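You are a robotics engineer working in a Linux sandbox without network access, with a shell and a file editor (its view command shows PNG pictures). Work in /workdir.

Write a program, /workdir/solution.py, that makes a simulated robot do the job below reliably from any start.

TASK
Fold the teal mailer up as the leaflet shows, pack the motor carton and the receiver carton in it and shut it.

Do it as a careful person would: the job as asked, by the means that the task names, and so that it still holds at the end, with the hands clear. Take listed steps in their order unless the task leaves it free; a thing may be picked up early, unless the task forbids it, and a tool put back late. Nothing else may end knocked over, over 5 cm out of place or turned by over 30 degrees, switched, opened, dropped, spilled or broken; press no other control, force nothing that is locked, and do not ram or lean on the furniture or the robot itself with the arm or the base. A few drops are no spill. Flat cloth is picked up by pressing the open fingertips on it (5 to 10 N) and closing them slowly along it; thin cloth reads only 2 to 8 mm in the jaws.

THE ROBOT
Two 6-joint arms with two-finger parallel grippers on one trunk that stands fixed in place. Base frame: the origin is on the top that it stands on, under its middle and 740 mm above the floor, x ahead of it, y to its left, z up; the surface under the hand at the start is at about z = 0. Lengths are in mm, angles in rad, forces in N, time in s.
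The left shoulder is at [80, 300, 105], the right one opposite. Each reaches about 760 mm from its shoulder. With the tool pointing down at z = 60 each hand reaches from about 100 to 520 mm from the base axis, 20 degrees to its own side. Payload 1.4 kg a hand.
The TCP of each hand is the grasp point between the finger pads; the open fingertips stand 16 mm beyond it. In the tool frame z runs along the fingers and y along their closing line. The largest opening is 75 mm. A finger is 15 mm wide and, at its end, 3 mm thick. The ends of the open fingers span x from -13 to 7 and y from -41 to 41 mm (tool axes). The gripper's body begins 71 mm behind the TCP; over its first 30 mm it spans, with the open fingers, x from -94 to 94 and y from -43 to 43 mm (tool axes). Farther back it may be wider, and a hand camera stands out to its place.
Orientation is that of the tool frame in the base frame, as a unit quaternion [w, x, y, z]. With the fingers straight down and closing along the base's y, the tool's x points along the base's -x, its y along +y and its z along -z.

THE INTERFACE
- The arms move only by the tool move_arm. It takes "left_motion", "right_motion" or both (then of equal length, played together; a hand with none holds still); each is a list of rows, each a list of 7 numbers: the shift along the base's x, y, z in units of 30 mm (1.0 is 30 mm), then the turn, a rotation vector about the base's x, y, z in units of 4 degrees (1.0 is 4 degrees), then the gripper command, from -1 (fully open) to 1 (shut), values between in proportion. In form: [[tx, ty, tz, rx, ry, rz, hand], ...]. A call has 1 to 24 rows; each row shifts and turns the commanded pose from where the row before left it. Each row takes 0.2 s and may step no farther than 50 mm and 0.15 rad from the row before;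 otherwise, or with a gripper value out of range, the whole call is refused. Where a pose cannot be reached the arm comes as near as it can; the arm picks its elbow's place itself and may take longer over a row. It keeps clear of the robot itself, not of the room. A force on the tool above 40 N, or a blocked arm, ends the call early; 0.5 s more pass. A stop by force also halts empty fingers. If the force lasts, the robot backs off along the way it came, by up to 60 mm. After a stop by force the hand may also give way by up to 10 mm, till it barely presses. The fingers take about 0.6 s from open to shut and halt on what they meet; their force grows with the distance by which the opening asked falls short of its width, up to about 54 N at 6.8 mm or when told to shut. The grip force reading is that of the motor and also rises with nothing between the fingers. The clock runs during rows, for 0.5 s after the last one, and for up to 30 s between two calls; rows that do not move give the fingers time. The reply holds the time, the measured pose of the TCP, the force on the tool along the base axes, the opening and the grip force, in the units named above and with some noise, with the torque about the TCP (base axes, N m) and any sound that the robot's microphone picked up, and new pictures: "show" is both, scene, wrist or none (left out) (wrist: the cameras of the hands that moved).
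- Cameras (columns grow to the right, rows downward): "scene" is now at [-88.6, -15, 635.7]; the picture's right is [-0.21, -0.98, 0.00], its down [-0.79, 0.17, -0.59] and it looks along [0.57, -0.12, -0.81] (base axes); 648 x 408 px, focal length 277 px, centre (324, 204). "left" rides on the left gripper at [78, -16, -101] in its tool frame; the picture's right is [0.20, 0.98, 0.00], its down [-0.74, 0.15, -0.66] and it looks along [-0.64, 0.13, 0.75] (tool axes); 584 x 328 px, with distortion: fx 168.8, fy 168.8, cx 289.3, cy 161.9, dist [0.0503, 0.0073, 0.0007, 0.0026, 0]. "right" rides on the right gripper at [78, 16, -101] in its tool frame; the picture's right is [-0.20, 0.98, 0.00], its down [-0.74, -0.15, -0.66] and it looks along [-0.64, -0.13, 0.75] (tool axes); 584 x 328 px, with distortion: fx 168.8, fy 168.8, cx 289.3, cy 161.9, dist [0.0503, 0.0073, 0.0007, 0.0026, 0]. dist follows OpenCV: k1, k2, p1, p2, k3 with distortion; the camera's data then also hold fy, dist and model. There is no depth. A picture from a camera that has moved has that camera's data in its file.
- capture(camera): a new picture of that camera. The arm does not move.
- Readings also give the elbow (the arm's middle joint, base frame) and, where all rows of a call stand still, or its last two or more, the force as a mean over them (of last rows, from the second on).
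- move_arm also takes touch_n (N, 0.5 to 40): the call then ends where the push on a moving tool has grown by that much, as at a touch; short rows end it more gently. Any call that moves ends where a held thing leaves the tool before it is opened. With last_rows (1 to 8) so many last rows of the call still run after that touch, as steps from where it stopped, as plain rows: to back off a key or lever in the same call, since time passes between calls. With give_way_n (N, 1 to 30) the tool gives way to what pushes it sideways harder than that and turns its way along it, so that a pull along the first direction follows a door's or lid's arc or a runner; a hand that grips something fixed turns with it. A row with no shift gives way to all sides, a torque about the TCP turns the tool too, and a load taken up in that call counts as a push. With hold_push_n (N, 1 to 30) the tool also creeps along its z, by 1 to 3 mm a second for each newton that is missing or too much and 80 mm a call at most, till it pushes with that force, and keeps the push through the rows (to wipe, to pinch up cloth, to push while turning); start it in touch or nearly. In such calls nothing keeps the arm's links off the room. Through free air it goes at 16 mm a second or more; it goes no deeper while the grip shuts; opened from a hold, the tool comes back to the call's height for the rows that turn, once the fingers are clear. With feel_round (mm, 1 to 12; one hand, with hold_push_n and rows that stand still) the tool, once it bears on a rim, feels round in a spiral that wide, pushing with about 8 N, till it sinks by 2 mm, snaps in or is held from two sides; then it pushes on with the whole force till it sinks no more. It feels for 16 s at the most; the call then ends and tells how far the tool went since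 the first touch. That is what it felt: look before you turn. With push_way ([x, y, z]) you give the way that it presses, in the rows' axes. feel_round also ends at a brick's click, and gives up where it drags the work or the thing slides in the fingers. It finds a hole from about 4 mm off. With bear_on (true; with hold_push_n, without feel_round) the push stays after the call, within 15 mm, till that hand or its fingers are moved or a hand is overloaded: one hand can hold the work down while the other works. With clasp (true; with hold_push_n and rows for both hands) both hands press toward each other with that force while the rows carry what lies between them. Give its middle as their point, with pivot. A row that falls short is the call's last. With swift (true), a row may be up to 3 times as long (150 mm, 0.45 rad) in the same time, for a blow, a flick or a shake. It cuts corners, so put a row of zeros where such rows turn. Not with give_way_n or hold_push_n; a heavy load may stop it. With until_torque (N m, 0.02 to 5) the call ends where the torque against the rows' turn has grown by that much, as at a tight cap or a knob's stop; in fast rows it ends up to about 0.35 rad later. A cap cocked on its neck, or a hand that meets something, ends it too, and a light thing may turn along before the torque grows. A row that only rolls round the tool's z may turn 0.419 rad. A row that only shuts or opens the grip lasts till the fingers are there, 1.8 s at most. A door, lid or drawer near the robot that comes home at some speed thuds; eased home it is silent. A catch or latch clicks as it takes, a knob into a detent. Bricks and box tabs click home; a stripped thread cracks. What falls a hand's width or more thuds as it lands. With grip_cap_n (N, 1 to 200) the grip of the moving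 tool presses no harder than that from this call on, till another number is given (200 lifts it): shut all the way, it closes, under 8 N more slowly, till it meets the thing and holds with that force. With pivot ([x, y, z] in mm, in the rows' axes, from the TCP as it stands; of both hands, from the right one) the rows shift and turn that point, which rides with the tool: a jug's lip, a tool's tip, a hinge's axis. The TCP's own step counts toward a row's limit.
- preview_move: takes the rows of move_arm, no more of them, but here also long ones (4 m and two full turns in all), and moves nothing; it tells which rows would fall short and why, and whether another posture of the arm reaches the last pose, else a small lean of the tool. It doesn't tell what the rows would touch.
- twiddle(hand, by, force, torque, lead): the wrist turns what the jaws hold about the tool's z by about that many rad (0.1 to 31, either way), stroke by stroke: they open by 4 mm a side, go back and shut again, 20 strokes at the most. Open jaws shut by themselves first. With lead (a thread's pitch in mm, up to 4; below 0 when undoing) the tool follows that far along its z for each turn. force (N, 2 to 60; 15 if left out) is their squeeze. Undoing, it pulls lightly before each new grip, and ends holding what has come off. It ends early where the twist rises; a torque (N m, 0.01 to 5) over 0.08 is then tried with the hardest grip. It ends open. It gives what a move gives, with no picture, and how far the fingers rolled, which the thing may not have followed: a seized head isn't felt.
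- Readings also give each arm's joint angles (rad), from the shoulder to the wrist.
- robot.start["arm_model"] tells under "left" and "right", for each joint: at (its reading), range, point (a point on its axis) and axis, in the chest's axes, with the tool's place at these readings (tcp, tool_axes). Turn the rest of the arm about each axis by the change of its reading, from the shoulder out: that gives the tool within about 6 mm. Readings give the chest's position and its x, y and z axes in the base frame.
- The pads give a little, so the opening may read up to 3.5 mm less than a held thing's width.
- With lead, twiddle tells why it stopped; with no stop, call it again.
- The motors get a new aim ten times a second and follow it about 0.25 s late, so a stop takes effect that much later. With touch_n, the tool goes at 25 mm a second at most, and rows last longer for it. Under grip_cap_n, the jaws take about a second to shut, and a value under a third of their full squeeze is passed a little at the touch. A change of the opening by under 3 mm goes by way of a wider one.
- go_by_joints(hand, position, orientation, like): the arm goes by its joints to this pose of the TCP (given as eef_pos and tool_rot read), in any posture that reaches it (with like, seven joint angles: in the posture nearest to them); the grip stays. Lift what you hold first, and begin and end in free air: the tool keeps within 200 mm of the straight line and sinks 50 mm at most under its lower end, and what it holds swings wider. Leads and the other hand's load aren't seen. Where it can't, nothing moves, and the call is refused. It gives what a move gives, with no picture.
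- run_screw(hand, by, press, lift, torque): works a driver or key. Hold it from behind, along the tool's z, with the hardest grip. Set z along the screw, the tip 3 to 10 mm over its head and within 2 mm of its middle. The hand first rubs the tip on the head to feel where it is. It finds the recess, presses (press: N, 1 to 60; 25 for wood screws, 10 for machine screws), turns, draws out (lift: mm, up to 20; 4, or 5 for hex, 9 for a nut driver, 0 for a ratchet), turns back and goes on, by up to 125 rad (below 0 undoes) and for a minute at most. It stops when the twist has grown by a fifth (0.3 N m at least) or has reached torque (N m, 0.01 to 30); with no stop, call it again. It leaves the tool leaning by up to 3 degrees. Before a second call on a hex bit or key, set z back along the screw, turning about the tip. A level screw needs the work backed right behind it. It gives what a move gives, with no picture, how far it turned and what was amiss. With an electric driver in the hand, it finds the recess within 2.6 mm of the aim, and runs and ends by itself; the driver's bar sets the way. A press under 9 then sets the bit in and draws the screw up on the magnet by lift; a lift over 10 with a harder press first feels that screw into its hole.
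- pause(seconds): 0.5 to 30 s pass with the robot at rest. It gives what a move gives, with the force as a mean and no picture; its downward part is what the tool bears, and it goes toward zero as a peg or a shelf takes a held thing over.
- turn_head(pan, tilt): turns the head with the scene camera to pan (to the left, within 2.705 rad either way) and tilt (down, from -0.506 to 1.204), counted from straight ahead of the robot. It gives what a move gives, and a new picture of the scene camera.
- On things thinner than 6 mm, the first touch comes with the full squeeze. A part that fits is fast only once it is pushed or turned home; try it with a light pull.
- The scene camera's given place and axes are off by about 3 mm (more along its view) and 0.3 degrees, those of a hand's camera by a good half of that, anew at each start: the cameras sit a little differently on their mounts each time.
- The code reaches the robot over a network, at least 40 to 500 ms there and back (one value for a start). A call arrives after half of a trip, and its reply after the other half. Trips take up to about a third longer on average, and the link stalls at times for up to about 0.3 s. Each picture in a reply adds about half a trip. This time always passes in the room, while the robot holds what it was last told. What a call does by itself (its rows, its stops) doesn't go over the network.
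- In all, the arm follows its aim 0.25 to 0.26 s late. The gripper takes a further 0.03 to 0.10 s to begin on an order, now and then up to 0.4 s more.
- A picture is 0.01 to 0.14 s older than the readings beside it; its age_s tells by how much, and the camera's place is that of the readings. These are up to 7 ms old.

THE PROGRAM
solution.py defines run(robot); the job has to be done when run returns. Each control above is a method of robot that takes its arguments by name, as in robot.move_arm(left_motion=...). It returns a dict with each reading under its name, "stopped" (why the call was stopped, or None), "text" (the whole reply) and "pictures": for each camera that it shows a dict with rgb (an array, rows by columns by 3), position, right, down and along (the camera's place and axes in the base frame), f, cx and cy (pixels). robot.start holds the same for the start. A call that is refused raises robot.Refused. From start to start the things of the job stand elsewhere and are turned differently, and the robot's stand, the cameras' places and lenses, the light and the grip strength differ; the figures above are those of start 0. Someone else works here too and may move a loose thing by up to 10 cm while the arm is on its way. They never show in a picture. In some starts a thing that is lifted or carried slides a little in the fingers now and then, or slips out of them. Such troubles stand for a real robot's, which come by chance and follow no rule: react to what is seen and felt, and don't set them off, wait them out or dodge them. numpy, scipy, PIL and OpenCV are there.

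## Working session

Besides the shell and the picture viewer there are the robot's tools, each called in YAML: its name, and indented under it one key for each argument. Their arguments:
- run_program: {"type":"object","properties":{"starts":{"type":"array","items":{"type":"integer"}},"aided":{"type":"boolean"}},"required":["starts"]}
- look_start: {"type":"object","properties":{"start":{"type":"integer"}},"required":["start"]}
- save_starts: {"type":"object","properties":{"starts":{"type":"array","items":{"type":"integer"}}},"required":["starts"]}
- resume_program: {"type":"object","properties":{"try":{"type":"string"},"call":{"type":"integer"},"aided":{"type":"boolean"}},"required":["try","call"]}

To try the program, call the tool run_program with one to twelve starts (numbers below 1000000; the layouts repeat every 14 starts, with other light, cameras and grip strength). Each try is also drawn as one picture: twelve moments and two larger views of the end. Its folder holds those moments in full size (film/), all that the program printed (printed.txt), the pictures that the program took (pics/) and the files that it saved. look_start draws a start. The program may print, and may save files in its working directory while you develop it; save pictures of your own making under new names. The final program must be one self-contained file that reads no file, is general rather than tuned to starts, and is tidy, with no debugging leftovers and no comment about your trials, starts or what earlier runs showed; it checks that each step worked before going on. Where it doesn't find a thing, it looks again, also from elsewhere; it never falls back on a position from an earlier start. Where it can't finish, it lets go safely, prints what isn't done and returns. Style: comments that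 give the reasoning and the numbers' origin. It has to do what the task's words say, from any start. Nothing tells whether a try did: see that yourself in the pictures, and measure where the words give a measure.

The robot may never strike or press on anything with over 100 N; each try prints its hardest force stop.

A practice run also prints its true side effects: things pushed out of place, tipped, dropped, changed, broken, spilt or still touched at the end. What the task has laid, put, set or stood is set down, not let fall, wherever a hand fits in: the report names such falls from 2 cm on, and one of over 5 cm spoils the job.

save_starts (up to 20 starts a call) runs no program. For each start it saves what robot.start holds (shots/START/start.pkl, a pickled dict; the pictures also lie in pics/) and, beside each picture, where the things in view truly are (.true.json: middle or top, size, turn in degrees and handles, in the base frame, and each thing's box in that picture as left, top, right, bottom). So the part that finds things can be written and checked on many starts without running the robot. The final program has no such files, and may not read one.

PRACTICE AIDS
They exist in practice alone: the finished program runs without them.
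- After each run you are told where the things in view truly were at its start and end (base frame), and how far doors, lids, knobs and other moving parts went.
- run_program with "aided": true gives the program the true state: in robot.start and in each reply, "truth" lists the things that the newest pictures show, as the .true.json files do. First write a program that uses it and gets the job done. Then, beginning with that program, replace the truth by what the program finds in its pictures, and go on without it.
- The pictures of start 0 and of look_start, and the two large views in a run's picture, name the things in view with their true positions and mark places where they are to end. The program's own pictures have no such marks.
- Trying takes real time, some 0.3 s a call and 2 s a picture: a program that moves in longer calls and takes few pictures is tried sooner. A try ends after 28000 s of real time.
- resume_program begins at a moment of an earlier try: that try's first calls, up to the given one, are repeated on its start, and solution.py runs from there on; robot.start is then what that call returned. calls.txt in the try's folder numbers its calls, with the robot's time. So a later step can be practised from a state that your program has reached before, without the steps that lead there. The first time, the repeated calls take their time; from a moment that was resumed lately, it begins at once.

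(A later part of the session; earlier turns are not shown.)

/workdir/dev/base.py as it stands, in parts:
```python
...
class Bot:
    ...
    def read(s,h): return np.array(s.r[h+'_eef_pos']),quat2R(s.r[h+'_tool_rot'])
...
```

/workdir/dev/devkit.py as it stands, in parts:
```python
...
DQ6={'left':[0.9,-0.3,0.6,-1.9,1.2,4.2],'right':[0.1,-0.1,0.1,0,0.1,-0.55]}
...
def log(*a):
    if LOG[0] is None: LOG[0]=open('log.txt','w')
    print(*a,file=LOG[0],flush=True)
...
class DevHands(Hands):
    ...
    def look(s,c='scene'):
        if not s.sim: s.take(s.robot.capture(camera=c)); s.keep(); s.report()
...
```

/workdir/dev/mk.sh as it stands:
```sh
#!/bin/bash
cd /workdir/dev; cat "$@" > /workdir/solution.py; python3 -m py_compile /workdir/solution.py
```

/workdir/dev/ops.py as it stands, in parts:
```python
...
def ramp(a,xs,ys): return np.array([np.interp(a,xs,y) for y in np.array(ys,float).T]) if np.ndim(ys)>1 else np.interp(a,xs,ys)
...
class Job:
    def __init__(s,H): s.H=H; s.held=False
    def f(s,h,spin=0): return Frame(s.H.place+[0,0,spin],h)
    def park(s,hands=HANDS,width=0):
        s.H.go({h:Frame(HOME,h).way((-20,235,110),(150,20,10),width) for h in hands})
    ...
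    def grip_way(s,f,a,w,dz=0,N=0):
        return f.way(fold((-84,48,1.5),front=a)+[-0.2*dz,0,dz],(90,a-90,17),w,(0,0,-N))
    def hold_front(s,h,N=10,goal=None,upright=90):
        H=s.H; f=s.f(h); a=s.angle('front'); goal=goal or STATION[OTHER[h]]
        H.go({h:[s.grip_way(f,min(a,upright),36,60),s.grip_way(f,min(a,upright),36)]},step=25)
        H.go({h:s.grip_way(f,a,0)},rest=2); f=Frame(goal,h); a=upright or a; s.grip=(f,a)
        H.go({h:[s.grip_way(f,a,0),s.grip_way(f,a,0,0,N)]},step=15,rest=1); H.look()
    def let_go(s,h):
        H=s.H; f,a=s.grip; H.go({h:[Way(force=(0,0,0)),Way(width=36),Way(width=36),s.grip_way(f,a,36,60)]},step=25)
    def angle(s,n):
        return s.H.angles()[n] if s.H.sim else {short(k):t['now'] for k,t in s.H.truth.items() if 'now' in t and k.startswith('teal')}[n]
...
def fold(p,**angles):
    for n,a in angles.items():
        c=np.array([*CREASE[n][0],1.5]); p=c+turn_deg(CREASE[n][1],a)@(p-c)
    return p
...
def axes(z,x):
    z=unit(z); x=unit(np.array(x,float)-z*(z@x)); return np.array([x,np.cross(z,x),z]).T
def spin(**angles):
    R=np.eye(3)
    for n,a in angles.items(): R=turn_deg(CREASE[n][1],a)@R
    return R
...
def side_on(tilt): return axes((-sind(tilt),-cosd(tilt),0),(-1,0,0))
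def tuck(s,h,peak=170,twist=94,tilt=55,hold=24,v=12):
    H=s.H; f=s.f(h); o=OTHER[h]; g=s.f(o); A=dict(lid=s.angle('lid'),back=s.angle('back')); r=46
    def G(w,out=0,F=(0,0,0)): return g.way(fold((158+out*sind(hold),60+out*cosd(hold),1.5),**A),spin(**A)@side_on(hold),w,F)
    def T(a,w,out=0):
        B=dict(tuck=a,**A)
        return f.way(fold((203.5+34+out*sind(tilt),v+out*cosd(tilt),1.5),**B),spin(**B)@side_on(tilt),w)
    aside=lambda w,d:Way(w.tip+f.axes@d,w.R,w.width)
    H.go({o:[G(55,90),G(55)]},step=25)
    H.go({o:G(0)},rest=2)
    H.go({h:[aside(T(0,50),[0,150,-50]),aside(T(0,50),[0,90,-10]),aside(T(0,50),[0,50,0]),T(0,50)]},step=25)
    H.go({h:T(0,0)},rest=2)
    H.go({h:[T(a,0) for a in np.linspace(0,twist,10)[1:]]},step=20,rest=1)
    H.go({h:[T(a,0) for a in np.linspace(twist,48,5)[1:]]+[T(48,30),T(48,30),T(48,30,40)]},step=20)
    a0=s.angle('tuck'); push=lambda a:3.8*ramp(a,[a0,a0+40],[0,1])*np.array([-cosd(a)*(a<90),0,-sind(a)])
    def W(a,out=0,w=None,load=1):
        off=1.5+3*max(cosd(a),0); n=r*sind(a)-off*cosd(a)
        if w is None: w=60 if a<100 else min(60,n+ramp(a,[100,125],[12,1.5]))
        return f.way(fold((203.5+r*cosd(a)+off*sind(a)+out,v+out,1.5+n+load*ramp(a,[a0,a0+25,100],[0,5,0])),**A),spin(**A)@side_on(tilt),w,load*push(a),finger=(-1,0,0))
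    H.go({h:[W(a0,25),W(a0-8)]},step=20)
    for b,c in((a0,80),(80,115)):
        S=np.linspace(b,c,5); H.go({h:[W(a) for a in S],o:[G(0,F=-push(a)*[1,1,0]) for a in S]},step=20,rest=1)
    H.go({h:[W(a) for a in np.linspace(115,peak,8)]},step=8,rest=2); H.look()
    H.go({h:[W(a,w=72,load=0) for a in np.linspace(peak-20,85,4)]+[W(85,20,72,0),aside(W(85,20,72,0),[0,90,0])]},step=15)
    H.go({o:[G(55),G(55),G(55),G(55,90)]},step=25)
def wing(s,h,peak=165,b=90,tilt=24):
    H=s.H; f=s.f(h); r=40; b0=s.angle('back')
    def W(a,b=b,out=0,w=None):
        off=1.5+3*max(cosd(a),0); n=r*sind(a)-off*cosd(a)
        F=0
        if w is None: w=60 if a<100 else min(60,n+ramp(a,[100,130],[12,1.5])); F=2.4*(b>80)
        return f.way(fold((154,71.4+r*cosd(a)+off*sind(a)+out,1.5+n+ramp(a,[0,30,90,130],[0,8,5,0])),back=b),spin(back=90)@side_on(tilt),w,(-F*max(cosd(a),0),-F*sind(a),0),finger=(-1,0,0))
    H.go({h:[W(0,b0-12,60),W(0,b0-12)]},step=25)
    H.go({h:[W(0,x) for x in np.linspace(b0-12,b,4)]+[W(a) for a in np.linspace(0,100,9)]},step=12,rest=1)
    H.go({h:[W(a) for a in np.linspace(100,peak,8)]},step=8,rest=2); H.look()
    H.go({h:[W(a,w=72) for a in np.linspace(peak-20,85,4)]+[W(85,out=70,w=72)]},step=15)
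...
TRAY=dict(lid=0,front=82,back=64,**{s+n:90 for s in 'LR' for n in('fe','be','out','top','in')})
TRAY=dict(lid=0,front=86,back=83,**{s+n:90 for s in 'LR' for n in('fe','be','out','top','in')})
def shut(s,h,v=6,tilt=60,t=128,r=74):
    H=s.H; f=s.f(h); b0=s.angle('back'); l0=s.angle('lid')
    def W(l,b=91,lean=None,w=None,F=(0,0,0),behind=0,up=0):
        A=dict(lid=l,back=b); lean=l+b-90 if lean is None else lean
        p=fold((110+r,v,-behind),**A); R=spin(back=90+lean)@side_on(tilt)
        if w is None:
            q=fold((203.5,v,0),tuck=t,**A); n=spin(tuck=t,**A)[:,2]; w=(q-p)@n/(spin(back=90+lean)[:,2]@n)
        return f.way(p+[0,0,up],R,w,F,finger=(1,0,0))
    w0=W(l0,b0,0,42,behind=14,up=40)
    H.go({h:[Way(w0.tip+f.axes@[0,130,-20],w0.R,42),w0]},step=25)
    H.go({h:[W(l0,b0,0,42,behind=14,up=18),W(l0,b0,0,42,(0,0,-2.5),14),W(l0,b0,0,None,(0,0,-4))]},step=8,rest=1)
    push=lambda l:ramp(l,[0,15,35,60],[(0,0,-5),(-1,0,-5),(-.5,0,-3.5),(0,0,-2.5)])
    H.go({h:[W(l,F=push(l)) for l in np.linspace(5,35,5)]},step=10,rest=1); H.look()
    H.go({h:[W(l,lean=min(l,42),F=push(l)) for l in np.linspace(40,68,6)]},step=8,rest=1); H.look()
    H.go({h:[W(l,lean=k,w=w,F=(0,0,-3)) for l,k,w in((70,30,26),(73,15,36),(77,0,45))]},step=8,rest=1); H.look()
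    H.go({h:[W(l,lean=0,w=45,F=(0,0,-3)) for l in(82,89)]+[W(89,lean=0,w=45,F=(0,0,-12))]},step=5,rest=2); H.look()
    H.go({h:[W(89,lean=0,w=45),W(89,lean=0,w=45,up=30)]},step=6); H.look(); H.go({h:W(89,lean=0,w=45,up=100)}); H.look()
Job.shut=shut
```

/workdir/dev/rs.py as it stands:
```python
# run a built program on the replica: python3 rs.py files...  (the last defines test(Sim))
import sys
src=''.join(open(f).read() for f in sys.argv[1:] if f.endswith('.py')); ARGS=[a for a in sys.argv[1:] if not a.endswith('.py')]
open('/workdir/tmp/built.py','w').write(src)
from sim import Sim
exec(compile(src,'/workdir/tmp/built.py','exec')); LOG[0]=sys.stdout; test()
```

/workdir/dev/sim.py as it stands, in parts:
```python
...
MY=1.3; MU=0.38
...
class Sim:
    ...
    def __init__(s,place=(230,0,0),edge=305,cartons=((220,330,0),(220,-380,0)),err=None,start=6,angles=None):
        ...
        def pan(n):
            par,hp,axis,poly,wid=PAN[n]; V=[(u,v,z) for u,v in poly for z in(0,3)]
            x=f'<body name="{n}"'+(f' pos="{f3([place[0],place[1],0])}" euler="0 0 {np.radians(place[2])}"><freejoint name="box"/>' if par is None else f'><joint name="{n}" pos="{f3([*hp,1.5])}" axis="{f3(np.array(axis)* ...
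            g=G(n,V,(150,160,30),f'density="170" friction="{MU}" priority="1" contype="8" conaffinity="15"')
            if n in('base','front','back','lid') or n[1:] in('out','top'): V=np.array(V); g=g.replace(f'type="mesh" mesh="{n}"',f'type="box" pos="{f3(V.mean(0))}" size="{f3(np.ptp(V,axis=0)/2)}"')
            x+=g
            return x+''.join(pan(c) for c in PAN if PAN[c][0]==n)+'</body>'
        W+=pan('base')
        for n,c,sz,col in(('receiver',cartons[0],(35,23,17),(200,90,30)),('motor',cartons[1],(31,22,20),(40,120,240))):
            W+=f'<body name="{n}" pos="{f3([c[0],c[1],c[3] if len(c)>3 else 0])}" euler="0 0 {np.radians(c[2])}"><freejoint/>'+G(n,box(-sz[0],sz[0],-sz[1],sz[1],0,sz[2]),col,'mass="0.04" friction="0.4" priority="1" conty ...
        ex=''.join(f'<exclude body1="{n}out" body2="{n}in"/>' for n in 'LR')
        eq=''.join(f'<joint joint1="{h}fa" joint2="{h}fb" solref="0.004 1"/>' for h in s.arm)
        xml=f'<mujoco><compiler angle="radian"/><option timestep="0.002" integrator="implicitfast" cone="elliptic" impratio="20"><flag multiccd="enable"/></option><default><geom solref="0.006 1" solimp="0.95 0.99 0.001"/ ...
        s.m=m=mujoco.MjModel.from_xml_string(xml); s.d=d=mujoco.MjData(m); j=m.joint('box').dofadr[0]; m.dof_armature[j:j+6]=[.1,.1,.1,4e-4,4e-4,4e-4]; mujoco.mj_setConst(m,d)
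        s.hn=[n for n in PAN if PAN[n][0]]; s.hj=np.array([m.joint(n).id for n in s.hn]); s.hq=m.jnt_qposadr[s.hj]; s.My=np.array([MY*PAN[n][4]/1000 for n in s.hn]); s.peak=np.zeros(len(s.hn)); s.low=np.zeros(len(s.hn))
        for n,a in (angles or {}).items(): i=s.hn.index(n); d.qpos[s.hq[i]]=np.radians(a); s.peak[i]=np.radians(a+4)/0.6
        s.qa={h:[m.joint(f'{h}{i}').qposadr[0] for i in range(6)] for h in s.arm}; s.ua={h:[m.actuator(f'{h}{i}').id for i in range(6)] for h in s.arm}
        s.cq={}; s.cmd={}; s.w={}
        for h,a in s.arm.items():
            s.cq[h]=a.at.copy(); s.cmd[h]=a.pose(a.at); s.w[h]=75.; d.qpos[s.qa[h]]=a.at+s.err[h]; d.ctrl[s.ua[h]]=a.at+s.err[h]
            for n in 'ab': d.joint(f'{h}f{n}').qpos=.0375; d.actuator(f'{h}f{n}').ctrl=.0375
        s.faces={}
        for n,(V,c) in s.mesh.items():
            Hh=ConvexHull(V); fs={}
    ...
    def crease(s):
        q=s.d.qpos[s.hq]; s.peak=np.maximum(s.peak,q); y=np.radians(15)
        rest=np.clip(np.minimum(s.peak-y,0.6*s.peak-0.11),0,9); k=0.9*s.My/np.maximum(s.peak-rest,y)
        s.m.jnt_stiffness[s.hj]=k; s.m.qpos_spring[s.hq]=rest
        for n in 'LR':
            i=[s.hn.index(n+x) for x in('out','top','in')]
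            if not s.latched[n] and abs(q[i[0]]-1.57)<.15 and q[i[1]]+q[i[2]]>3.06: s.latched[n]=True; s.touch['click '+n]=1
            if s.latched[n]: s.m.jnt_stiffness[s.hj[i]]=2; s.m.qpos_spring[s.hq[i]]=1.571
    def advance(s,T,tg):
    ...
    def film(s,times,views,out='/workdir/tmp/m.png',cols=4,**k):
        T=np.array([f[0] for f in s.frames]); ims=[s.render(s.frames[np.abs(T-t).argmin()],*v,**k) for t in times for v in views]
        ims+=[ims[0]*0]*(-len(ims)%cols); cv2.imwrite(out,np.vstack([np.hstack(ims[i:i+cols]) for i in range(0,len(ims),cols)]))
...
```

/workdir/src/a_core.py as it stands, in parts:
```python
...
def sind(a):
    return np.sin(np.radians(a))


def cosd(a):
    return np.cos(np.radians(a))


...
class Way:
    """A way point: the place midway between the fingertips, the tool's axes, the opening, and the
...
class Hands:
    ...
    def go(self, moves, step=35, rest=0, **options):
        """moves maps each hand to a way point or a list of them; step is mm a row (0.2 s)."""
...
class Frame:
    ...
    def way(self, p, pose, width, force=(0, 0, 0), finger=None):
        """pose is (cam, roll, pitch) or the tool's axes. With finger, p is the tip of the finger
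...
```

```bash
cd /workdir/dev; python3 - <<'E'
s=open('ops.py').read()
i=s.index('def tuck('); j=s.index('def wing(')
s=s[:i]+'''def tuck(s,h,twist=92,tilt=50,v=42):
    H=s.H; f=s.f(h); A=dict(lid=0,back=83)
    def T(a,w,out=0,F=0):
        B=dict(tuck=a,**A)
        return f.way(fold((203.5+32+out*sind(tilt),v+out*cosd(tilt),1.5),**B),spin(**B)@side_on(tilt),w,(F,0,0))
    aside=lambda w,d:Way(w.tip+f.axes@d,w.R,w.width)
    H.go({h:[aside(T(0,55),[0,120,-50]),aside(T(0,55),[0,60,-10]),T(0,55)]},step=25)
    H.go({h:T(0,0)},rest=2)
    H.go({h:[T(a,0,F=1.2) for a in np.linspace(0,twist,10)[1:]]},step=20,rest=1)
    H.go({h:[T(a,0) for a in np.linspace(twist,48,5)[1:]]+[T(48,36),T(48,36),T(48,36,40),aside(T(48,36,40),[30,60,-30])]},step=20)
'''+s[j:]
i=s.index('def shut('); j=s.index('Job.shut=')
s=s[:i]+'''def shut(s,h,v=6,tilt=60,t=113,r=36,b=91):
    H=s.H; f=s.f(h); a0=s.angle('tuck')
    def P(a,l=0,F=(0,0,0),behind=0,up=0):
        A=dict(lid=l,back=b); q=fold((203.5+r,v,-2*max(cosd(a),0)),tuck=a)
        return f.way(fold(q,**A)+[0,0,up],spin(**A)@side_on(tilt),q[2]+behind,F,finger=spin(**A)[:,2])
    start=P(a0-5,behind=30,up=18)
    H.go({h:[Way(start.tip+f.axes@[0,130,-20],start.R,start.width),start]},step=25)
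    H.go({h:[P(a,ramp(a,[a0,80],[0,3]),(0,0,-4.5*ramp(a,[a0,93],[0,1])),25) for a in np.linspace(a0-5,100,7)]},step=8,rest=1)
    H.go({h:[P(106,3,(0,0,-4.3),12),P(t,3,(0,0,-4))]},step=4,rest=1)
    push=lambda l:ramp(l,[0,15,35,60],[(0,0,-4),(-.5,0,-4),(0,0,-3.5),(1,0,-3)])
    H.go({h:[P(t,l,push(l)) for l in np.linspace(8,35,5)]},step=10,rest=1)
    H.go({h:[P(t,l,push(l)) for l in np.linspace(40,52,3)]},step=8,rest=1)
    H.go({h:[P(t,l,push(l)) for l in np.linspace(57,63,2)]},step=8,rest=1); H.look()
    def L(l,lean=0,w=48,F=3,up=0): return f.way(fold((203.5+r*cosd(t),v,0),lid=l,back=b)+[0,0,up],spin(back=90+lean)@side_on(tilt),w,(0,0,-F),finger=(1,0,1))
    H.go({h:[L(66,50,36),L(69,35,40),L(73,18,44),L(77)]},step=10,rest=1)
    H.go({h:[L(82),L(90),L(90,F=14)]},step=5,rest=2); H.look()
    H.go({h:[L(90,F=0),L(90,F=0,up=30)]},step=6); H.look(); H.go({h:L(90,F=0,up=100)}); H.look()
'''+s[j:]
open('ops.py','w').write(s)
E
cat > m1.py <<'E'
def flaps(J):
    J.hold_front('left',10,(248,0,-8),82); J.t0=J.H.reading['t']; J.tuck('right'); J.wing('right'); J.park(['right']); J.let_go('left'); J.park()
    J.hold_front('right',10,(245,-55,6),82); J.wing('left'); J.park(['left']); J.let_go('right'); J.park(); J.t2=J.H.reading['t']; J.H.look()
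    J.shut('right')
def run(robot):
    H=DevHands(robot,DQ6,('054_start6',166)); J=Job(H)
    try:
        H.look(); flaps(J)
    except GiveUp as e: log('GIVEUP',e)
def test():
    S=Sim(place=(243,-10,0),edge=400,angles=TRAY); H=DevHands(S); J=Job(H)
    try:
        J.park(); flaps(J)
    except GiveUp as e: log('GIVEUP',e)
    S.film(np.r_[np.linspace(J.t0+3,J.t0+11,4),np.linspace(J.t2+4,J.t2+19,8)],[(100,10)],c=(230,-40,130),sc=1.0)
E
python3 rs.py ../src/a_core.py devkit.py ops.py m1.py | cut -c1-220; ./mk.sh ../src/a_core.py devkit.py ops.py m1.py
```

```text
#1 t1.8 l [-31.2 225.4 111.2] err [-3.2  0.4  1.2] F [ 0.4 -0.3 -0.6] w 0
#1 t1.8 r [-30.8 245.  111.2] err [-2.8  0.   1.2] F [ 0.3 -0.3 -1. ] w 0
     [243. -10.   0.] tilt 0 front=84 back=83 Lfe=89 Lbe=89 Lout=90 Ltop=90 Lin=90 Rfe=89 Rbe=89 Rout=90 Rtop=90 Rin=90 | click L:1 click R:1
#2 t4.7 l [-54.5  50.1  33.5] err [-0.6  2.1 -2.6] F [-0.2  0.1  1.5] w 36.0
     [243. -10.   0.] tilt 0  | 
#3 t5.6 l [-52.5  48.7  36.3] err [ 0.7  0.5 -0. ] F [-0.2 -0.1  0.1] w 2.5
     [243.6 -10.3  -0. ] tilt 1  | l_pad/front:60
#4 t7.1 l [-53.4  48.7  35.1] err [-1.8  1.  -1.1] F [ 0.3  0.  -9.9] w 2.5
     [246.6   1.3  -7.1] tilt 1  | l_pad/front:60
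#5 t10.4 r [ 71.5  40.3 186.3] err [-0.3 -1.7 -0.3] F [0.  0.8 0.9] w 55.0
     [246.6   1.3  -7.2] tilt 1  | l_pad/front:60
#6 t11.3 r [ 73.4  40.4 187.2] err [ 1.5 -1.   0.6] F [-0.1  0.3  0.8] w 0.8
     [246.6   1.1  -7.4] tilt 0 front=83 lid=-2 tuck=2 | l_pad/front:60 r_pad/tuck:69 r_f0/tuck:0 r_f1/tuck:13
  ELBOW right 0 2.88
#7 t15.4 r [ 52.2  48.2 236.8] err [20.3 19.2 79.1] F [-4.9  2.6  0. ] w 20.3
     [256.3  -7.  -19. ] tilt 26 front=88 back=79 lid=-32 tuck=20 Ltop=88 Rtop=88 | l_pad/front:63 r_f0/tuck:20 r_pad/tuck:99 r_f1/tuck:5 l_m5/right_rail:46 l_f1/front:17
#8 t18.9 r [ 55.7 129.7 171.7] err [ 0.3  0.5 -0.5] F [-0.1 -0.   0.1] w 36.0
     [255.1   4.4 -10.1] tilt 2 front=81 lid=-0 tuck=25 | l_m5/right_rail:35 l_pad/front:61 l_f1/front:18 r_pad/tuck:58 l_m5/right_fa3:2 l_m5/right_fa4:2
#9 t21.4 r [121.  112.1  97.4] err [-0.9 -1.   0.1] F [-0.1  1.1  0.7] w 60.0
     [254.2   5.   -9.4] tilt 2 back=81 | l_pad/front:60
#10 t25.5 r [ 28.9  72.9 104.2] err [ 0.7  1.5 -2.3] F [-0.1 -2.7  0.3] w 51.6
     [255.1   8.3  -6.9] tilt 10 front=91 back=89 Ltop=90 Rtop=90 Rwing=94 | l_pad/front:60 r_f1/Rwing:1 r_f0/Rwing:1 r_pad/Rwing:4
#11 t27.8 r [39.3 55.2 97.5] err [ 3.7  8.6 -9. ] F [-0.3 -4.6 -0.1] w 13.8
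     [259.8  12.9  -3.5] tilt 3 front=83 back=91 Rwing=153 | l_pad/front:60 r_pad/Rwing:6 r_pad/lid:8
#12 t30.3 r [ 41.5 152.3 106.3] err [ 0.2  0.2 -0.2] F [ 0.1 -0.5 -0.3] w 72.0
     [251.2   9.6  -8.7] tilt 2 back=83 Rwing=86 | l_pad/front:61 r_pad/Rwing:7 r_pad/lid:2
#13 t32.8 r [  3.7 267.1 109.8] err [ 0.  -0.  -0.2] F [0.  0.  0.1] w 0
     [250.8   9.7  -8.5] tilt 2  | l_pad/front:60
#14 t34.7 l [-64.1  39.   98.8] err [ 0.7 -1.4  2.6] F [ 0.2 -0.1 -1.5] w 36.0
     [247.5   7.3  -8.5] tilt 0  | l_pad/front:60
#15 t37.4 l [-62.7 201.1 109.8] err [ 0.1  0.5 -0.2] F [-0.  -0.2 -0.4] w 0
#15 t37.4 r [  6.5 264.4 109.9] err [ 0.1  0.1 -0.1] F [ 0.  -0.1 -0.1] w 0
#16 t40.3 r [-54.3  50.2  33.5] err [-0.4  2.2 -2.7] F [-0.2  0.1  1.6] w 36.0
#17 t41.2 r [-52.8  49.1  35.7] err [-0.2  0.8 -0.6] F [ 0.  -0.   0.4] w 2.5
     [247.1   7.6  -8.5] tilt 0  | r_pad/front:60
#18 t43.5 r [-53.5  49.1  35. ] err [-1.6  1.3 -1.2] F [ 0.2  0.  -9.6] w 2.5
     [243.7 -56.1   5.3] tilt 1  | r_pad/front:60
#19 t46.6 l [116.7 109.7  99.4] err [-1.1 -1.1 -0.2] F [-0.1  1.1  0.7] w 60.0
     [243.2 -56.    5.5] tilt 1  | r_pad/front:60
#20 t50.1 l [ 31.4  68.7 104.8] err [ 0.1  1.2 -1.7] F [-0.1 -2.8  0.1] w 51.6
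     [243.6 -57.5   5. ] tilt 6 front=88 back=91 Lwing=99 | r_pad/front:60 l_f1/Lwing:0 l_f0/Lwing:1 r_rail/Rwing:1 l_pad/Lwing:4
#21 t52.4 l [40.7 53.5 98.1] err [ 2.6  7.9 -8.4] F [-0.2 -4.2 -0.2] w 13.8
     [247.6 -65.7   1.7] tilt 1 front=83 lid=2 Lwing=155 | l_pad/Lwing:6 r_pad/front:60 l_pad/lid:8
#22 t54.9 l [ 39.8 155.  106.7] err [0.5 0.2 0.2] F [ 0.  -0.5 -0.3] w 72.0
     [243.3 -63.8   4.6] tilt 0 back=83 lid=0 Lwing=87 | l_pad/Lwing:5 r_pad/front:61
#23 t57.4 l [ -4.4 280.1 109.8] err [ 0.   0.  -0.2] F [0.  0.  0.1] w 0
     [242.9 -63.7   4.8] tilt 0  | r_pad/front:60
#24 t59.3 r [-61.   39.8  98.3] err [ 0.7 -1.2  2.2] F [ 0.2 -0.1 -1.4] w 36.0
     [242.1 -63.    5.4] tilt 0  | r_pad/front:60
#25 t61.8 l [ -0.7 279.5 109.9] err [ 0.1  0.1 -0.1] F [-0.  -0.1 -0.2] w 0
#25 t61.8 r [-44.9 189.1 109.7] err [ 0.1  0.4 -0.3] F [-0.  -0.1 -0.2] w 0
  UNREACH right [ 311.4 -193.1  189.1] 3.5 [0.21, -0.06, 1.57, 1.52, 1.06, -1.42]
#26 t65.5 r [ 57.    3.9 208.7] err [ 0.1 -2.1 -0.4] F [-0.1  0.6  1. ] w 40.8
#27 t68.4 r [ 29.5  14.1 137.9] err [ -7.6   8.1 -12.8] F [0.  0.1 0.1] w 62.2
     [242.1 -63.    5.4] tilt 0 back=86 | r_pad/tuck:1 r_pad/lid:1
#28 t69.7 r [ 26.3  13.7 132.2] err [-4.   7.4 -9.8] F [-0.3 -0.1 -0.5] w 35.2
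     [238.1 -62.8   4.9] tilt 0 back=92 lid=2 | r_pad/lid:1 r_rail/tuck:0
#29 t72.0 r [ -1.9  14.1 112.9] err [-2.6  6.9 -5.5] F [ 0.9 -1.3 -3.8] w 35.3
     [228.7 -63.1   5.5] tilt 0 lid=30 tuck=32 | r_rail/tuck:3 r_pad/lid:2
#30 t73.5 r [-17.   14.1  93. ] err [-1.2  4.3 -5.2] F [ 1.3 -0.7 -2.7] w 35.3
     [231.1 -60.    6. ] tilt 0 lid=50 tuck=30 Rwing=88 | r_rail/tuck:3 r_pad/lid:3
  ELBOW right 0 2.89
#31 t74.6 r [-22.   14.2  79.1] err [ 0.   3.8 -4.3] F [ 1.1 -0.6 -2.3] w 35.3
     [231.8 -59.2   6.1] tilt 0 lid=62 | r_rail/tuck:2 r_pad/lid:3
#32 t77.5 r [-25.5  12.9  98.3] err [22.5 -3.8 17.8] F [ -2.1  -3.9 -10.3] w 48.7
     [236.1 -53.8   4.3] tilt 0 back=86 tuck=-21 | r_rail/tuck:1 r_pad/lid:13 r_f3/tuck:3 r_f2/tuck:2 r_f4/tuck:3
#33 t79.8 r [-32.2  12.7  66.9] err [18.6 -5.8  4.3] F [ -2.9   1.  -11. ] w 48.9
     [236.7 -52.1   4.1] tilt 1 back=82 lid=94 tuck=-58 | r_f2/tuck:2 r_f3/tuck:5 r_f4/tuck:4 r_pad/lid:17 r_pad/front:3
#34 t81.9 r [-32.5  11.6 106.1] err [18.8 -7.8 13.5] F [-2.3 -1.3 -3.7] w 48.8
     [237.1 -51.1   4.2] tilt 0 back=88 lid=57 tuck=-11 | r_pad/front:0 r_f3/tuck:7 r_f4/tuck:3 r_pad/lid:15 r_f2/tuck:2
#35 t82.6 r [ 26.6  16.2 164.3] err [2.9 0.3 1.7] F [-0.4 -0.5 -0.4] w 48.0
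     [161.2 -62.9  10.5] tilt 21 back=83 lid=48 tuck=25 | r_f2/tuck:2 r_f3/tuck:2 r_f4/tuck:2 r_pad/lid:5 r_pad/tuck:0
```

```bash
cd /workdir/dev; python3 - <<'E'
s=open('ops.py').read()
s=s.replace("return f.way(fold((-84,48,1.5),front=a)+[-0.2*dz,0,dz],(90,a-90,17),w,(0,0,-N))","return f.way(fold((-84,s.lean[0],1.5),front=a)+[-0.2*dz,0,dz],(90,a-90,s.lean[1]),w,(0,0,-N))")
s=s.replace("def __init__(s,H): s.H=H; s.held=False","def __init__(s,H): s.H=H; s.held=False; s.lean=(48,17)")
open('ops.py','w').write(s)
s=open('m1.py').read()
s=s.replace("    J.hold_front('left',10,(248,0,-8),82)","    J.lean=(42,35); J.hold_front('left',10,(248,0,-8),82)")
open('m1.py','w').write(s)
E
python3 rs.py ../src/a_core.py devkit.py ops.py m1.py | cut -c1-220 | grep -v "^#.* w 0$"; ./mk.sh ../src/a_core.py devkit.py ops.py m1.py
```

```text
     [243. -10.   0.] tilt 0 front=84 back=83 Lfe=89 Lbe=89 Lout=90 Ltop=90 Lin=90 Rfe=89 Rbe=89 Rout=90 Rtop=90 Rin=90 | click L:1 click R:1
  ELBOW left 372 2.45
#2 t4.9 l [-54.8  44.2  33. ] err [-0.9  2.2 -3.1] F [-0.2  0.6  1.5] w 36.0
     [243. -10.   0.] tilt 0  | 
#3 t5.8 l [-52.5  42.9  36.1] err [ 0.5  0.6 -0.2] F [-0.1 -0.1  0. ] w 2.5
     [243.4 -10.3   0. ] tilt 1  | l_pad/front:60
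  ELBOW left 346 2.45
#4 t7.3 l [-53.4  43.   34.8] err [-0.8  1.3 -1.3] F [  0.1  -0.1 -10. ] w 2.5
     [247.5   1.1  -7.2] tilt 1  | l_pad/front:60
#5 t10.6 r [ 72.1  39.8 186.3] err [-0.3 -1.7 -0.3] F [0.  0.8 0.9] w 55.0
     [247.1   1.1  -7.5] tilt 1  | l_pad/front:60
#6 t11.5 r [ 73.1  40.  185.4] err [ 0.2 -0.8 -1.2] F [0.2 0.4 1. ] w 0.3
     [246.8   0.9  -7.8] tilt 0 front=83 lid=-2 tuck=2 | l_pad/front:60 r_pad/tuck:70 r_f0/tuck:20 r_f1/tuck:7
  ELBOW right 0 2.88
#7 t15.6 r [ 32.7  40.4 159.1] err [-1.1 -2.5  1.4] F [ 1.5  0.3 -0.3] w 2.0
     [249.7   1.7  -7. ] tilt 1 lid=3 tuck=88 | l_pad/front:61 r_f0/tuck:20 r_f1/tuck:4 r_pad/tuck:102
#8 t19.1 r [ 56.8 128.2 171.6] err [ 0.3  0.6 -0.5] F [-0.2 -0.   0.1] w 36.0
     [249.    1.4  -7.7] tilt 2 lid=-0 tuck=47 | l_pad/front:60 r_pad/tuck:86 r_f0/tuck:5
#9 t21.6 r [116.8 110.   99.7] err [-0.9 -1.   0.1] F [-0.1  1.1  0.7] w 60.0
     [248.6   1.5  -7.9] tilt 2  | l_pad/front:60
#10 t25.1 r [ 31.4  70.6 103.7] err [ 0.3  2.  -2.8] F [-0.2 -3.1  0.2] w 51.6
     [248.9   3.8  -7.1] tilt 9 front=91 back=90 Rwing=98 | l_pad/front:60 r_f1/Rwing:1 r_f0/Rwing:1 r_pad/Rwing:4
#11 t27.4 r [39.4 53.3 96.4] err [  2.9   9.2 -10.1] F [-0.2 -5.1 -0.2] w 13.8
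     [254.4   9.   -3.7] tilt 2 front=85 Rwing=155 | l_pad/front:60 r_pad/Rwing:5 r_pad/lid:5
#12 t29.9 r [ 43.9 150.8 106.2] err [ 0.3  0.3 -0.3] F [ 0.1 -0.5 -0.3] w 72.0
     [247.3   6.   -8.2] tilt 1 back=83 Rwing=87 | l_pad/front:61 r_pad/Rwing:4
     [247.2   6.2  -8.2] tilt 1  | l_pad/front:60
  ELBOW left 367 2.45
#14 t34.3 l [-63.   34.7  99.1] err [ 0.9 -1.3  2.9] F [ 0.2 -0.5 -1.3] w 36.0
     [246.9   6.2  -8. ] tilt 0  | l_pad/front:60
  ELBOW left 368 2.26
#16 t39.9 r [-54.3  44.3  33.1] err [-0.5  2.3 -3. ] F [-0.2  0.6  1.5] w 36.0
#17 t40.8 r [-52.8  43.1  35.5] err [-0.1  0.9 -0.7] F [ 0.  -0.1  0.1] w 2.5
     [246.7   6.3  -8.1] tilt 0  | r_pad/front:60
#18 t42.9 r [-53.5  43.1  34.9] err [-0.2  1.3 -1.3] F [-0.  -0.1 -9.9] w 2.5
     [245.2 -56.    5.2] tilt 1  | r_pad/front:60
#19 t46.0 l [116.8 109.6  99.4] err [-1.1 -1.1 -0.1] F [-0.1  1.1  0.7] w 60.0
     [244.7 -56.    5.5] tilt 1  | r_pad/front:60
#20 t49.5 l [ 32.5  68.  104.4] err [-0.2  1.4 -2.1] F [-0.1 -2.8  0.1] w 51.6
     [244.3 -56.9   5.5] tilt 6 front=88 back=90 Lwing=101 | r_pad/front:60 l_f1/Lwing:0 l_f0/Lwing:1 r_rail/Rwing:1 l_pad/Lwing:4
#21 t51.8 l [40.7 51.6 97.1] err [ 2.5  8.9 -9.4] F [-0.2 -4.7 -0.4] w 13.7
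     [249.2 -63.1   2.1] tilt 0 front=83 lid=2 Lwing=157 | l_pad/Lwing:4 r_pad/front:60 l_pad/lid:5
#22 t54.3 l [ 38.  153.  106.7] err [0.5 0.2 0.2] F [ 0.  -0.5 -0.3] w 72.0
     [245.9 -61.5   4.3] tilt 1 back=83 lid=0 Lwing=89 | l_pad/lid:1 r_pad/front:60 l_pad/Lwing:3
     [245.4 -61.3   4.7] tilt 1  | r_pad/front:60
#24 t58.7 r [-62.1  37.3  98.7] err [ 0.9 -1.1  2.5] F [ 0.2 -0.5 -1.3] w 36.0
     [243.  -59.4   5.5] tilt 0  | r_pad/front:60
#26 t64.9 r [ 50.8   4.  202.5] err [ 0.2 -2.  -0.4] F [-0.1  0.6  0.9] w 53.3
#27 t67.2 r [ 47.9   9.9 154.2] err [10.8  3.9  3.5] F [-1.5 -1.4 -5.4] w 62.3
     [243.1 -59.4   5.5] tilt 5 tuck=49 | r_pad/tuck:4
#28 t68.5 r [ 45.4   9.  155.8] err [19.1  2.9 13.8] F [-1.5 -2.8 -8.5] w 35.4
     [242.9 -59.3   5.5] tilt 0 lid=2 | r_pad/tuck:7
#29 t70.8 r [ -8.3   8.2 116.4] err [-0.2  2.2 -2. ] F [-0.3 -0.2 -3.2] w 35.4
     [238.5 -59.8   5.9] tilt 0 back=92 lid=32 tuck=40 | r_pad/tuck:7 r_f2/tuck:0 r_pad/lid:6 r_f3/tuck:1 r_f4/tuck:2
#30 t72.3 r [-21.7   8.3  97.2] err [ 0.2  2.3 -1.1] F [ 1.1 -0.6 -3.5] w 35.4
     [238.5 -59.7   5.9] tilt 0 lid=50 | r_f2/tuck:0 r_f3/tuck:0 r_pad/lid:3 r_f4/tuck:1
#31 t73.4 r [-27.6   8.4  81.8] err [ 0.4  2.3 -1.7] F [ 1.2 -0.5 -3. ] w 35.5
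     [239.1 -59.4   6. ] tilt 0 lid=62 | r_f2/tuck:0 r_f3/tuck:0 r_pad/lid:4 r_f4/tuck:1
#32 t76.3 r [-39.7   7.7  94.2] err [14.9 -4.7 13.7] F [-1.1 -2.7 -8.9] w 48.6
     [243.9 -54.3   4.1] tilt 0 back=89 lid=66 tuck=-28 | r_f3/tuck:2 r_f4/tuck:3 r_pad/lid:12 r_f2/tuck:3
#33 t78.6 r [-50.6   7.3  58.5] err [ 9.4 -2.3 -4.1] F [-2.5  2.7 -7.3] w 48.8
     [247.  -55.    5.9] tilt 0 back=92 lid=93 tuck=-59 | r_f3/tuck:5 r_f4/tuck:3 r_pad/lid:12 r_f2/tuck:3
#34 t80.7 r [-47.    5.6 104.3] err [15.6 -8.5 11.7] F [-2.  -0.4 -2.5] w 48.8
     [249.4 -51.    5.2] tilt 0 lid=58 tuck=-11 | r_f2/tuck:5 r_f3/tuck:4 r_pad/lid:11
#35 t81.4 r [ 61.5   7.8 164. ] err [2.7 0.1 1.4] F [-0.5 -0.4  0. ] w 48.0
     [129.  -71.8   8.4] tilt 63 back=83 lid=50 tuck=46 | r_f2/tuck:3 r_f3/tuck:3 r_pad/lid:5 r_f1/tuck:0 r_pad/tuck:0
```

```bash
cd /workdir/dev; python3 - <<'E'
s=open('sim.py').read()
s=s.replace('''frictionloss="{0.1*MY*wid/1000}"/>''','''frictionloss="{0.13*MY*wid/1000}" solreffriction="0.004 1" solimpfriction="0.99 0.999 0.001"/>''')
s=s.replace("rest=np.clip(np.minimum(s.peak-y,0.6*s.peak-0.11),0,9); k=0.9*s.My","rest=np.clip(np.minimum(s.peak-y,0.6*s.peak-0.25),0,9); k=0.87*s.My")
s=s.replace("            if s.latched[n]: s.m.jnt_stiffness","            if s.latched[n]: s.m.dof_frictionloss[[s.m.joint(x).dofadr[0] for x in('front','back')]]=0.07\n            if s.latched[n]: s.m.jnt_stiffness")
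s=s.replace("s.peak[i]=np.radians(a+4)/0.6","s.peak[i]=np.radians(a+7)/0.6*(a>0)")
open('sim.py','w').write(s)
s=open('ops.py').read()
s=s.replace('''    def P(a,l=0,F=(0,0,0),behind=0,up=0):
        A=dict(lid=l,back=b); q=fold((203.5+r,v,-2*max(cosd(a),0)),tuck=a)
        return f.way(fold(q,**A)+[0,0,up],spin(**A)@side_on(tilt),q[2]+behind,F,finger=spin(**A)[:,2])
    start=P(a0-5,behind=30,up=18)
    H.go({h:[Way(start.tip+f.axes@[0,130,-20],start.R,start.width),start]},step=25)
    H.go({h:[P(a,ramp(a,[a0,80],[0,3]),(0,0,-4.5*ramp(a,[a0,93],[0,1])),25) for a in np.linspace(a0-5,100,7)]},step=8,rest=1)
    H.go({h:[P(106,3,(0,0,-4.3),12),P(t,3,(0,0,-4))]},step=4,rest=1)
''','''    def P(a,l=0,F=(0,0,0),behind=0,up=0,pull=0):
        A=dict(lid=l,back=b); q=fold((203.5+r,v,-2*max(cosd(a),0)),tuck=a)
        return f.way(fold(q,**A)+[pull,0,up],spin(**A)@side_on(tilt),q[2]+behind,F,finger=spin(**A)[:,2])
    start=P(a0,behind=30,up=20)
    H.go({h:[Way(start.tip+f.axes@[0,130,-20],start.R,start.width),start]},step=25)
    H.go({h:[P(a,0,(0,0,-3.5*ramp(a,[a0,93],[0,1])),25,pull=r*(sind(a)-sind(a0))*.7) for a in np.linspace(a0,100,7)]},step=8,rest=1)
    H.go({h:[P(106,1,(0,0,-3.5),12,pull=3),P(t,3,(0,0,-3.5))]},step=4,rest=1)
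''')
s=s.replace("[(0,0,-4),(-.5,0,-4),(0,0,-3.5),(1,0,-3)]","[(0,0,-3.5),(-.5,0,-3.5),(0,0,-3),(.5,0,-2.5)]")
open('ops.py','w').write(s)
E
cat > m1.py <<'E'
def flaps(J):
    J.lean=(42,35); J.hold_front('right',10,(248,-35,8),82); J.t0=J.H.reading['t']; J.tuck('left'); J.wing('left'); J.park(['left']); J.let_go('right'); J.park()
    J.lean=(48,17); J.hold_front('left',10,(245,-15,-10),82); J.wing('right'); J.park(['right']); J.let_go('left'); J.park(); J.t2=J.H.reading['t']; J.H.look()
    J.shut('right')
def run(robot):
    H=DevHands(robot,DQ6,('054_start6',166)); J=Job(H)
    try:
        H.look(); flaps(J)
    except GiveUp as e: log('GIVEUP',e)
def test():
    S=Sim(place=(243,-10,0),edge=400,angles=TRAY); H=DevHands(S); J=Job(H)
    try:
        J.park(); flaps(J)
    except GiveUp as e: log('GIVEUP',e)
    S.film(np.r_[np.linspace(J.t0+3,J.t0+11,4),np.linspace(J.t2+4,J.t2+19,8)],[(100,10)],c=(230,-40,130),sc=1.0)
E
python3 rs.py ../src/a_core.py devkit.py ops.py m1.py | cut -c1-220 | grep -v "^#.* w 0$"; ./mk.sh ../src/a_core.py devkit.py ops.py m1.py
```

```text
     [243. -10.   0.] tilt 0 front=85 back=83 Lfe=90 Lbe=90 Lout=90 Ltop=90 Lin=90 Rfe=90 Rbe=90 Rout=90 Rtop=90 Rin=90 | click L:1 click R:1
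#2 t4.9 r [-54.9  44.1  33.2] err [-1.   2.1 -3. ] F [-0.2  0.6  1.5] w 36.0
     [243. -10.   0.] tilt 0  | 
#3 t5.8 r [-51.9  43.3  36.2] err [ 1.2  0.6 -0.2] F [-0.3 -0.1  0.2] w 2.5
     [244.3  -9.3   0. ] tilt 1  | r_pad/front:60
#4 t7.5 r [-53.3  43.3  34.5] err [-1.2  1.4 -1.7] F [ 0.1 -0.1 -9.9] w 2.5
     [246.9 -36.    7.2] tilt 1 front=83 | r_pad/front:60
#5 t10.8 l [ 72.2  39.5 186.3] err [-0.2 -2.  -0.3] F [0.  0.8 0.9] w 55.0
     [246.4 -36.    7.5] tilt 0  | r_pad/front:60
#6 t11.7 l [ 73.1  39.5 185.9] err [ 0.3 -1.5 -0.7] F [0.2 0.5 0.8] w 2.0
     [246.2 -35.9   7.8] tilt 0 lid=-2 | r_pad/front:60 l_pad/tuck:90 l_f0/tuck:3 l_f1/tuck:0
  ELBOW left 373 2.77
#7 t15.8 l [ 31.3  40.  158.6] err [-1.4 -2.9  0.9] F [ 1.3  0.6 -0.2] w 1.9
     [250.2 -36.6   7.1] tilt 0 lid=4 tuck=88 | l_pad/tuck:94 r_pad/front:60 l_f0/tuck:9 l_f1/tuck:1
  ELBOW left 409 2.7
#8 t19.3 l [ 55.9 128.5 171.7] err [ 0.3  0.7 -0.4] F [-0.2 -0.   0.1] w 36.0
     [249.5 -36.4   7.8] tilt 2 lid=-1 tuck=45 | l_pad/tuck:86 r_pad/front:60
  ELBOW left 395 2.39
#9 t21.8 l [116.8 110.1  99.2] err [-1.1 -0.9 -0.3] F [-0.1  1.1  0.7] w 60.0
     [249.  -36.4   8. ] tilt 2  | r_pad/front:60
#10 t25.3 l [ 30.2  69.7 104.2] err [-0.7  1.5 -2.3] F [ 0.  -3.   0.1] w 51.6
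     [249.6 -38.3   7.2] tilt 5 front=87 back=91 lid=3 tuck=43 Lwing=99 | r_pad/front:60 l_f1/Lwing:1 l_f0/Lwing:2 l_pad/Lwing:4
#11 t27.6 l [40.2 52.4 98.9] err [ 3.   7.6 -7.6] F [-0.1 -4.8 -0.7] w 13.7
     [254.2 -44.7   3.8] tilt 0 front=83 Lwing=158 | l_pad/Lwing:5 r_pad/front:60 l_pad/lid:8
#12 t30.1 l [ 37.5 154.1 106.7] err [0.4 0.2 0.2] F [ 0.1 -0.5 -0.3] w 72.0
     [250.  -42.8   6.6] tilt 1 back=89 lid=0 Lwing=90 | l_pad/lid:0 r_pad/front:60 l_pad/Lwing:2
     [249.4 -42.6   7. ] tilt 1 tuck=41 | r_pad/front:60
#14 t34.5 r [-61.7  36.4  98.8] err [ 1.  -1.1  2.7] F [ 0.2 -0.5 -1.3] w 36.0
     [245.6 -40.1   7.8] tilt 0  | r_pad/front:60
     [245.6 -40.1   7.8] tilt 0 back=87 Lwing=89 | 
#16 t39.9 l [-54.4  50.2  33.1] err [-0.5  2.2 -3. ] F [-0.1  0.1  1.6] w 36.0
     [245.6 -40.1   7.8] tilt 0  | 
#17 t40.8 l [-52.8  49.1  35.4] err [-0.3  1.  -0.9] F [ 0.  -0.1  0.5] w 2.5
     [245.1 -40.1   7.8] tilt 0  | l_pad/front:60
#18 t42.5 l [-53.3  49.1  34.7] err [-1.5  2.5 -1.5] F [ 0.2 -0.1 -9.7] w 2.5
     [244.3 -12.4  -8.8] tilt 1  | l_pad/front:60
#19 t45.6 r [112.7 109.4 101.5] err [-0.8 -0.9  0.2] F [-0.1  1.   0.7] w 60.0
     [243.6 -12.5  -9.3] tilt 1 back=86 Lwing=87 | l_pad/front:60
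#20 t49.1 r [ 32.4  68.8 105. ] err [ 0.6  1.2 -1.5] F [-0.2 -3.   0. ] w 51.6
     [244.1 -10.8  -8.7] tilt 4 front=87 back=92 lid=3 tuck=39 Rwing=100 | l_pad/front:60 r_f1/Rwing:1 r_f0/Rwing:2 r_pad/Rwing:4 l_rail/Lwing:1
#21 t51.4 r [ 40.1  53.5 100.6] err [ 3.   6.1 -5.9] F [-0.2 -4.2 -0.4] w 13.8
     [249.5  -1.5  -4.8] tilt 0 front=84 Rwing=156 | l_pad/front:61 r_pad/Rwing:5 r_pad/lid:7
#22 t53.9 r [ 39.7 155.9 106.2] err [ 0.2  0.2 -0.3] F [ 0.1 -0.4 -0.3] w 72.0
     [244.4  -3.8  -8.2] tilt 0 back=90 lid=0 Rwing=89 | l_pad/front:61 r_pad/Rwing:4
     [243.8  -4.   -8.6] tilt 0 Lwing=85 | l_pad/front:60
#24 t58.3 l [-60.7  37.8  98.8] err [ 0.6 -1.4  2.6] F [ 0.2 -0.1 -1.4] w 36.0
     [242.6  -4.9  -9.4] tilt 0  | l_pad/front:60
     [242.6  -4.9  -9.4] tilt 0 back=88 Rwing=87 | 
#26 t64.5 r [ 47.4  14.1 204.4] err [-0.8 -1.  -1.6] F [0.  0.4 0.9] w 51.7
     [246.6   2.3  -7.8] tilt 0  | r_pad/tuck:2
#27 t66.8 r [ 41.   22.6 140.7] err [ -6.6   7.4 -10.4] F [ 0.5  0.1 -0.8] w 62.2
     [246.6   2.3  -7.8] tilt 0  | r_pad/tuck:2
#28 t68.9 r [ 39.7  23.3 130.4] err [ -3.1   9.5 -11.6] F [-0.1 -0.  -0.2] w 35.2
     [228.7   7.7 -12.6] tilt 0 lid=2 Rwing=86 | r_pad/lid:1
#29 t71.2 r [ 24.6  20.1 117.8] err [ 1.5  5.  -0.6] F [ 0.5 -1.5 -3.8] w 35.4
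     [211.4  12.3 -16.7] tilt 0 back=92 lid=15 tuck=53 Lwing=83 | r_pad/lid:1 r_f1/lid:3 r_rail/tuck:4 r_f1/tuck:0
#30 t72.7 r [  6.6  18.4 104.9] err [-0.3 -1.8  6.6] F [ 2.  -1.3 -4.9] w 35.4
     [214.5  14.8 -15.8] tilt 0 lid=35 tuck=55 Lwing=87 | r_rail/tuck:4 r_f1/lid:5 r_f1/tuck:0
#31 t73.8 r [  5.5  17.2 109.3] err [  8.6 -16.4  25.9] F [-12.4  12.8   0. ] w 35.3
     [223.3  25.4 -17.5] tilt 0 lid=37 Rwing=87 | r_rail/tuck:3 r_f1/lid:4 r_f4/tuck:1 r_m5/pole:15 r_f2/lid:1 r_f2/tuck:0 r_m6/pole:2
#32 t76.7 r [ -5.8  31.4 102.4] err [20.1 -8.  21.9] F [ -3.4  -4.6 -12.3] w 48.6
     [225.5  27.5 -17.7] tilt 0 lid=35 tuck=-4 | r_m5/pole:13 r_m6/pole:1 r_rail/tuck:2 r_f2/lid:3 r_f2/tuck:1 r_f3/tuck:0 r_f3/lid:3 r_f1/lid:3 r_f1/tuck:0 r_f4/tuck:4 r_pad/lid:10
#33 t79.0 r [-19.8  30.9  79.5] err [ 10.  -15.3  16.9] F [ -1.6  -1.6 -18.4] w 48.9
     [229.3  33.2 -17.8] tilt 1 lid=70 tuck=-61 | r_rail/tuck:1 r_f4/tuck:7 r_pad/lid:23 r_f3/tuck:2
#34 t81.1 r [  3.   31.4 107.7] err [ 11.7 -14.3  15.1] F [-2.3 -0.  -3.9] w 48.3
     [209.7  38.7 -18.8] tilt 0 lid=24 tuck=11 | r_f3/tuck:3 r_f4/tuck:6 r_pad/lid:20 r_rail/tuck:6
#35 t81.8 r [ 27.   32.1 165.2] err [ 2.7 -2.2  2.6] F [-0.6 -0.1 -0.7] w 48.0
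     [178.9  39.5 -24.5] tilt 11 back=90 lid=21 tuck=31 | r_rail/tuck:1 r_f4/tuck:1 r_pad/lid:1 r_f3/tuck:0 r_f1/tuck:0
```

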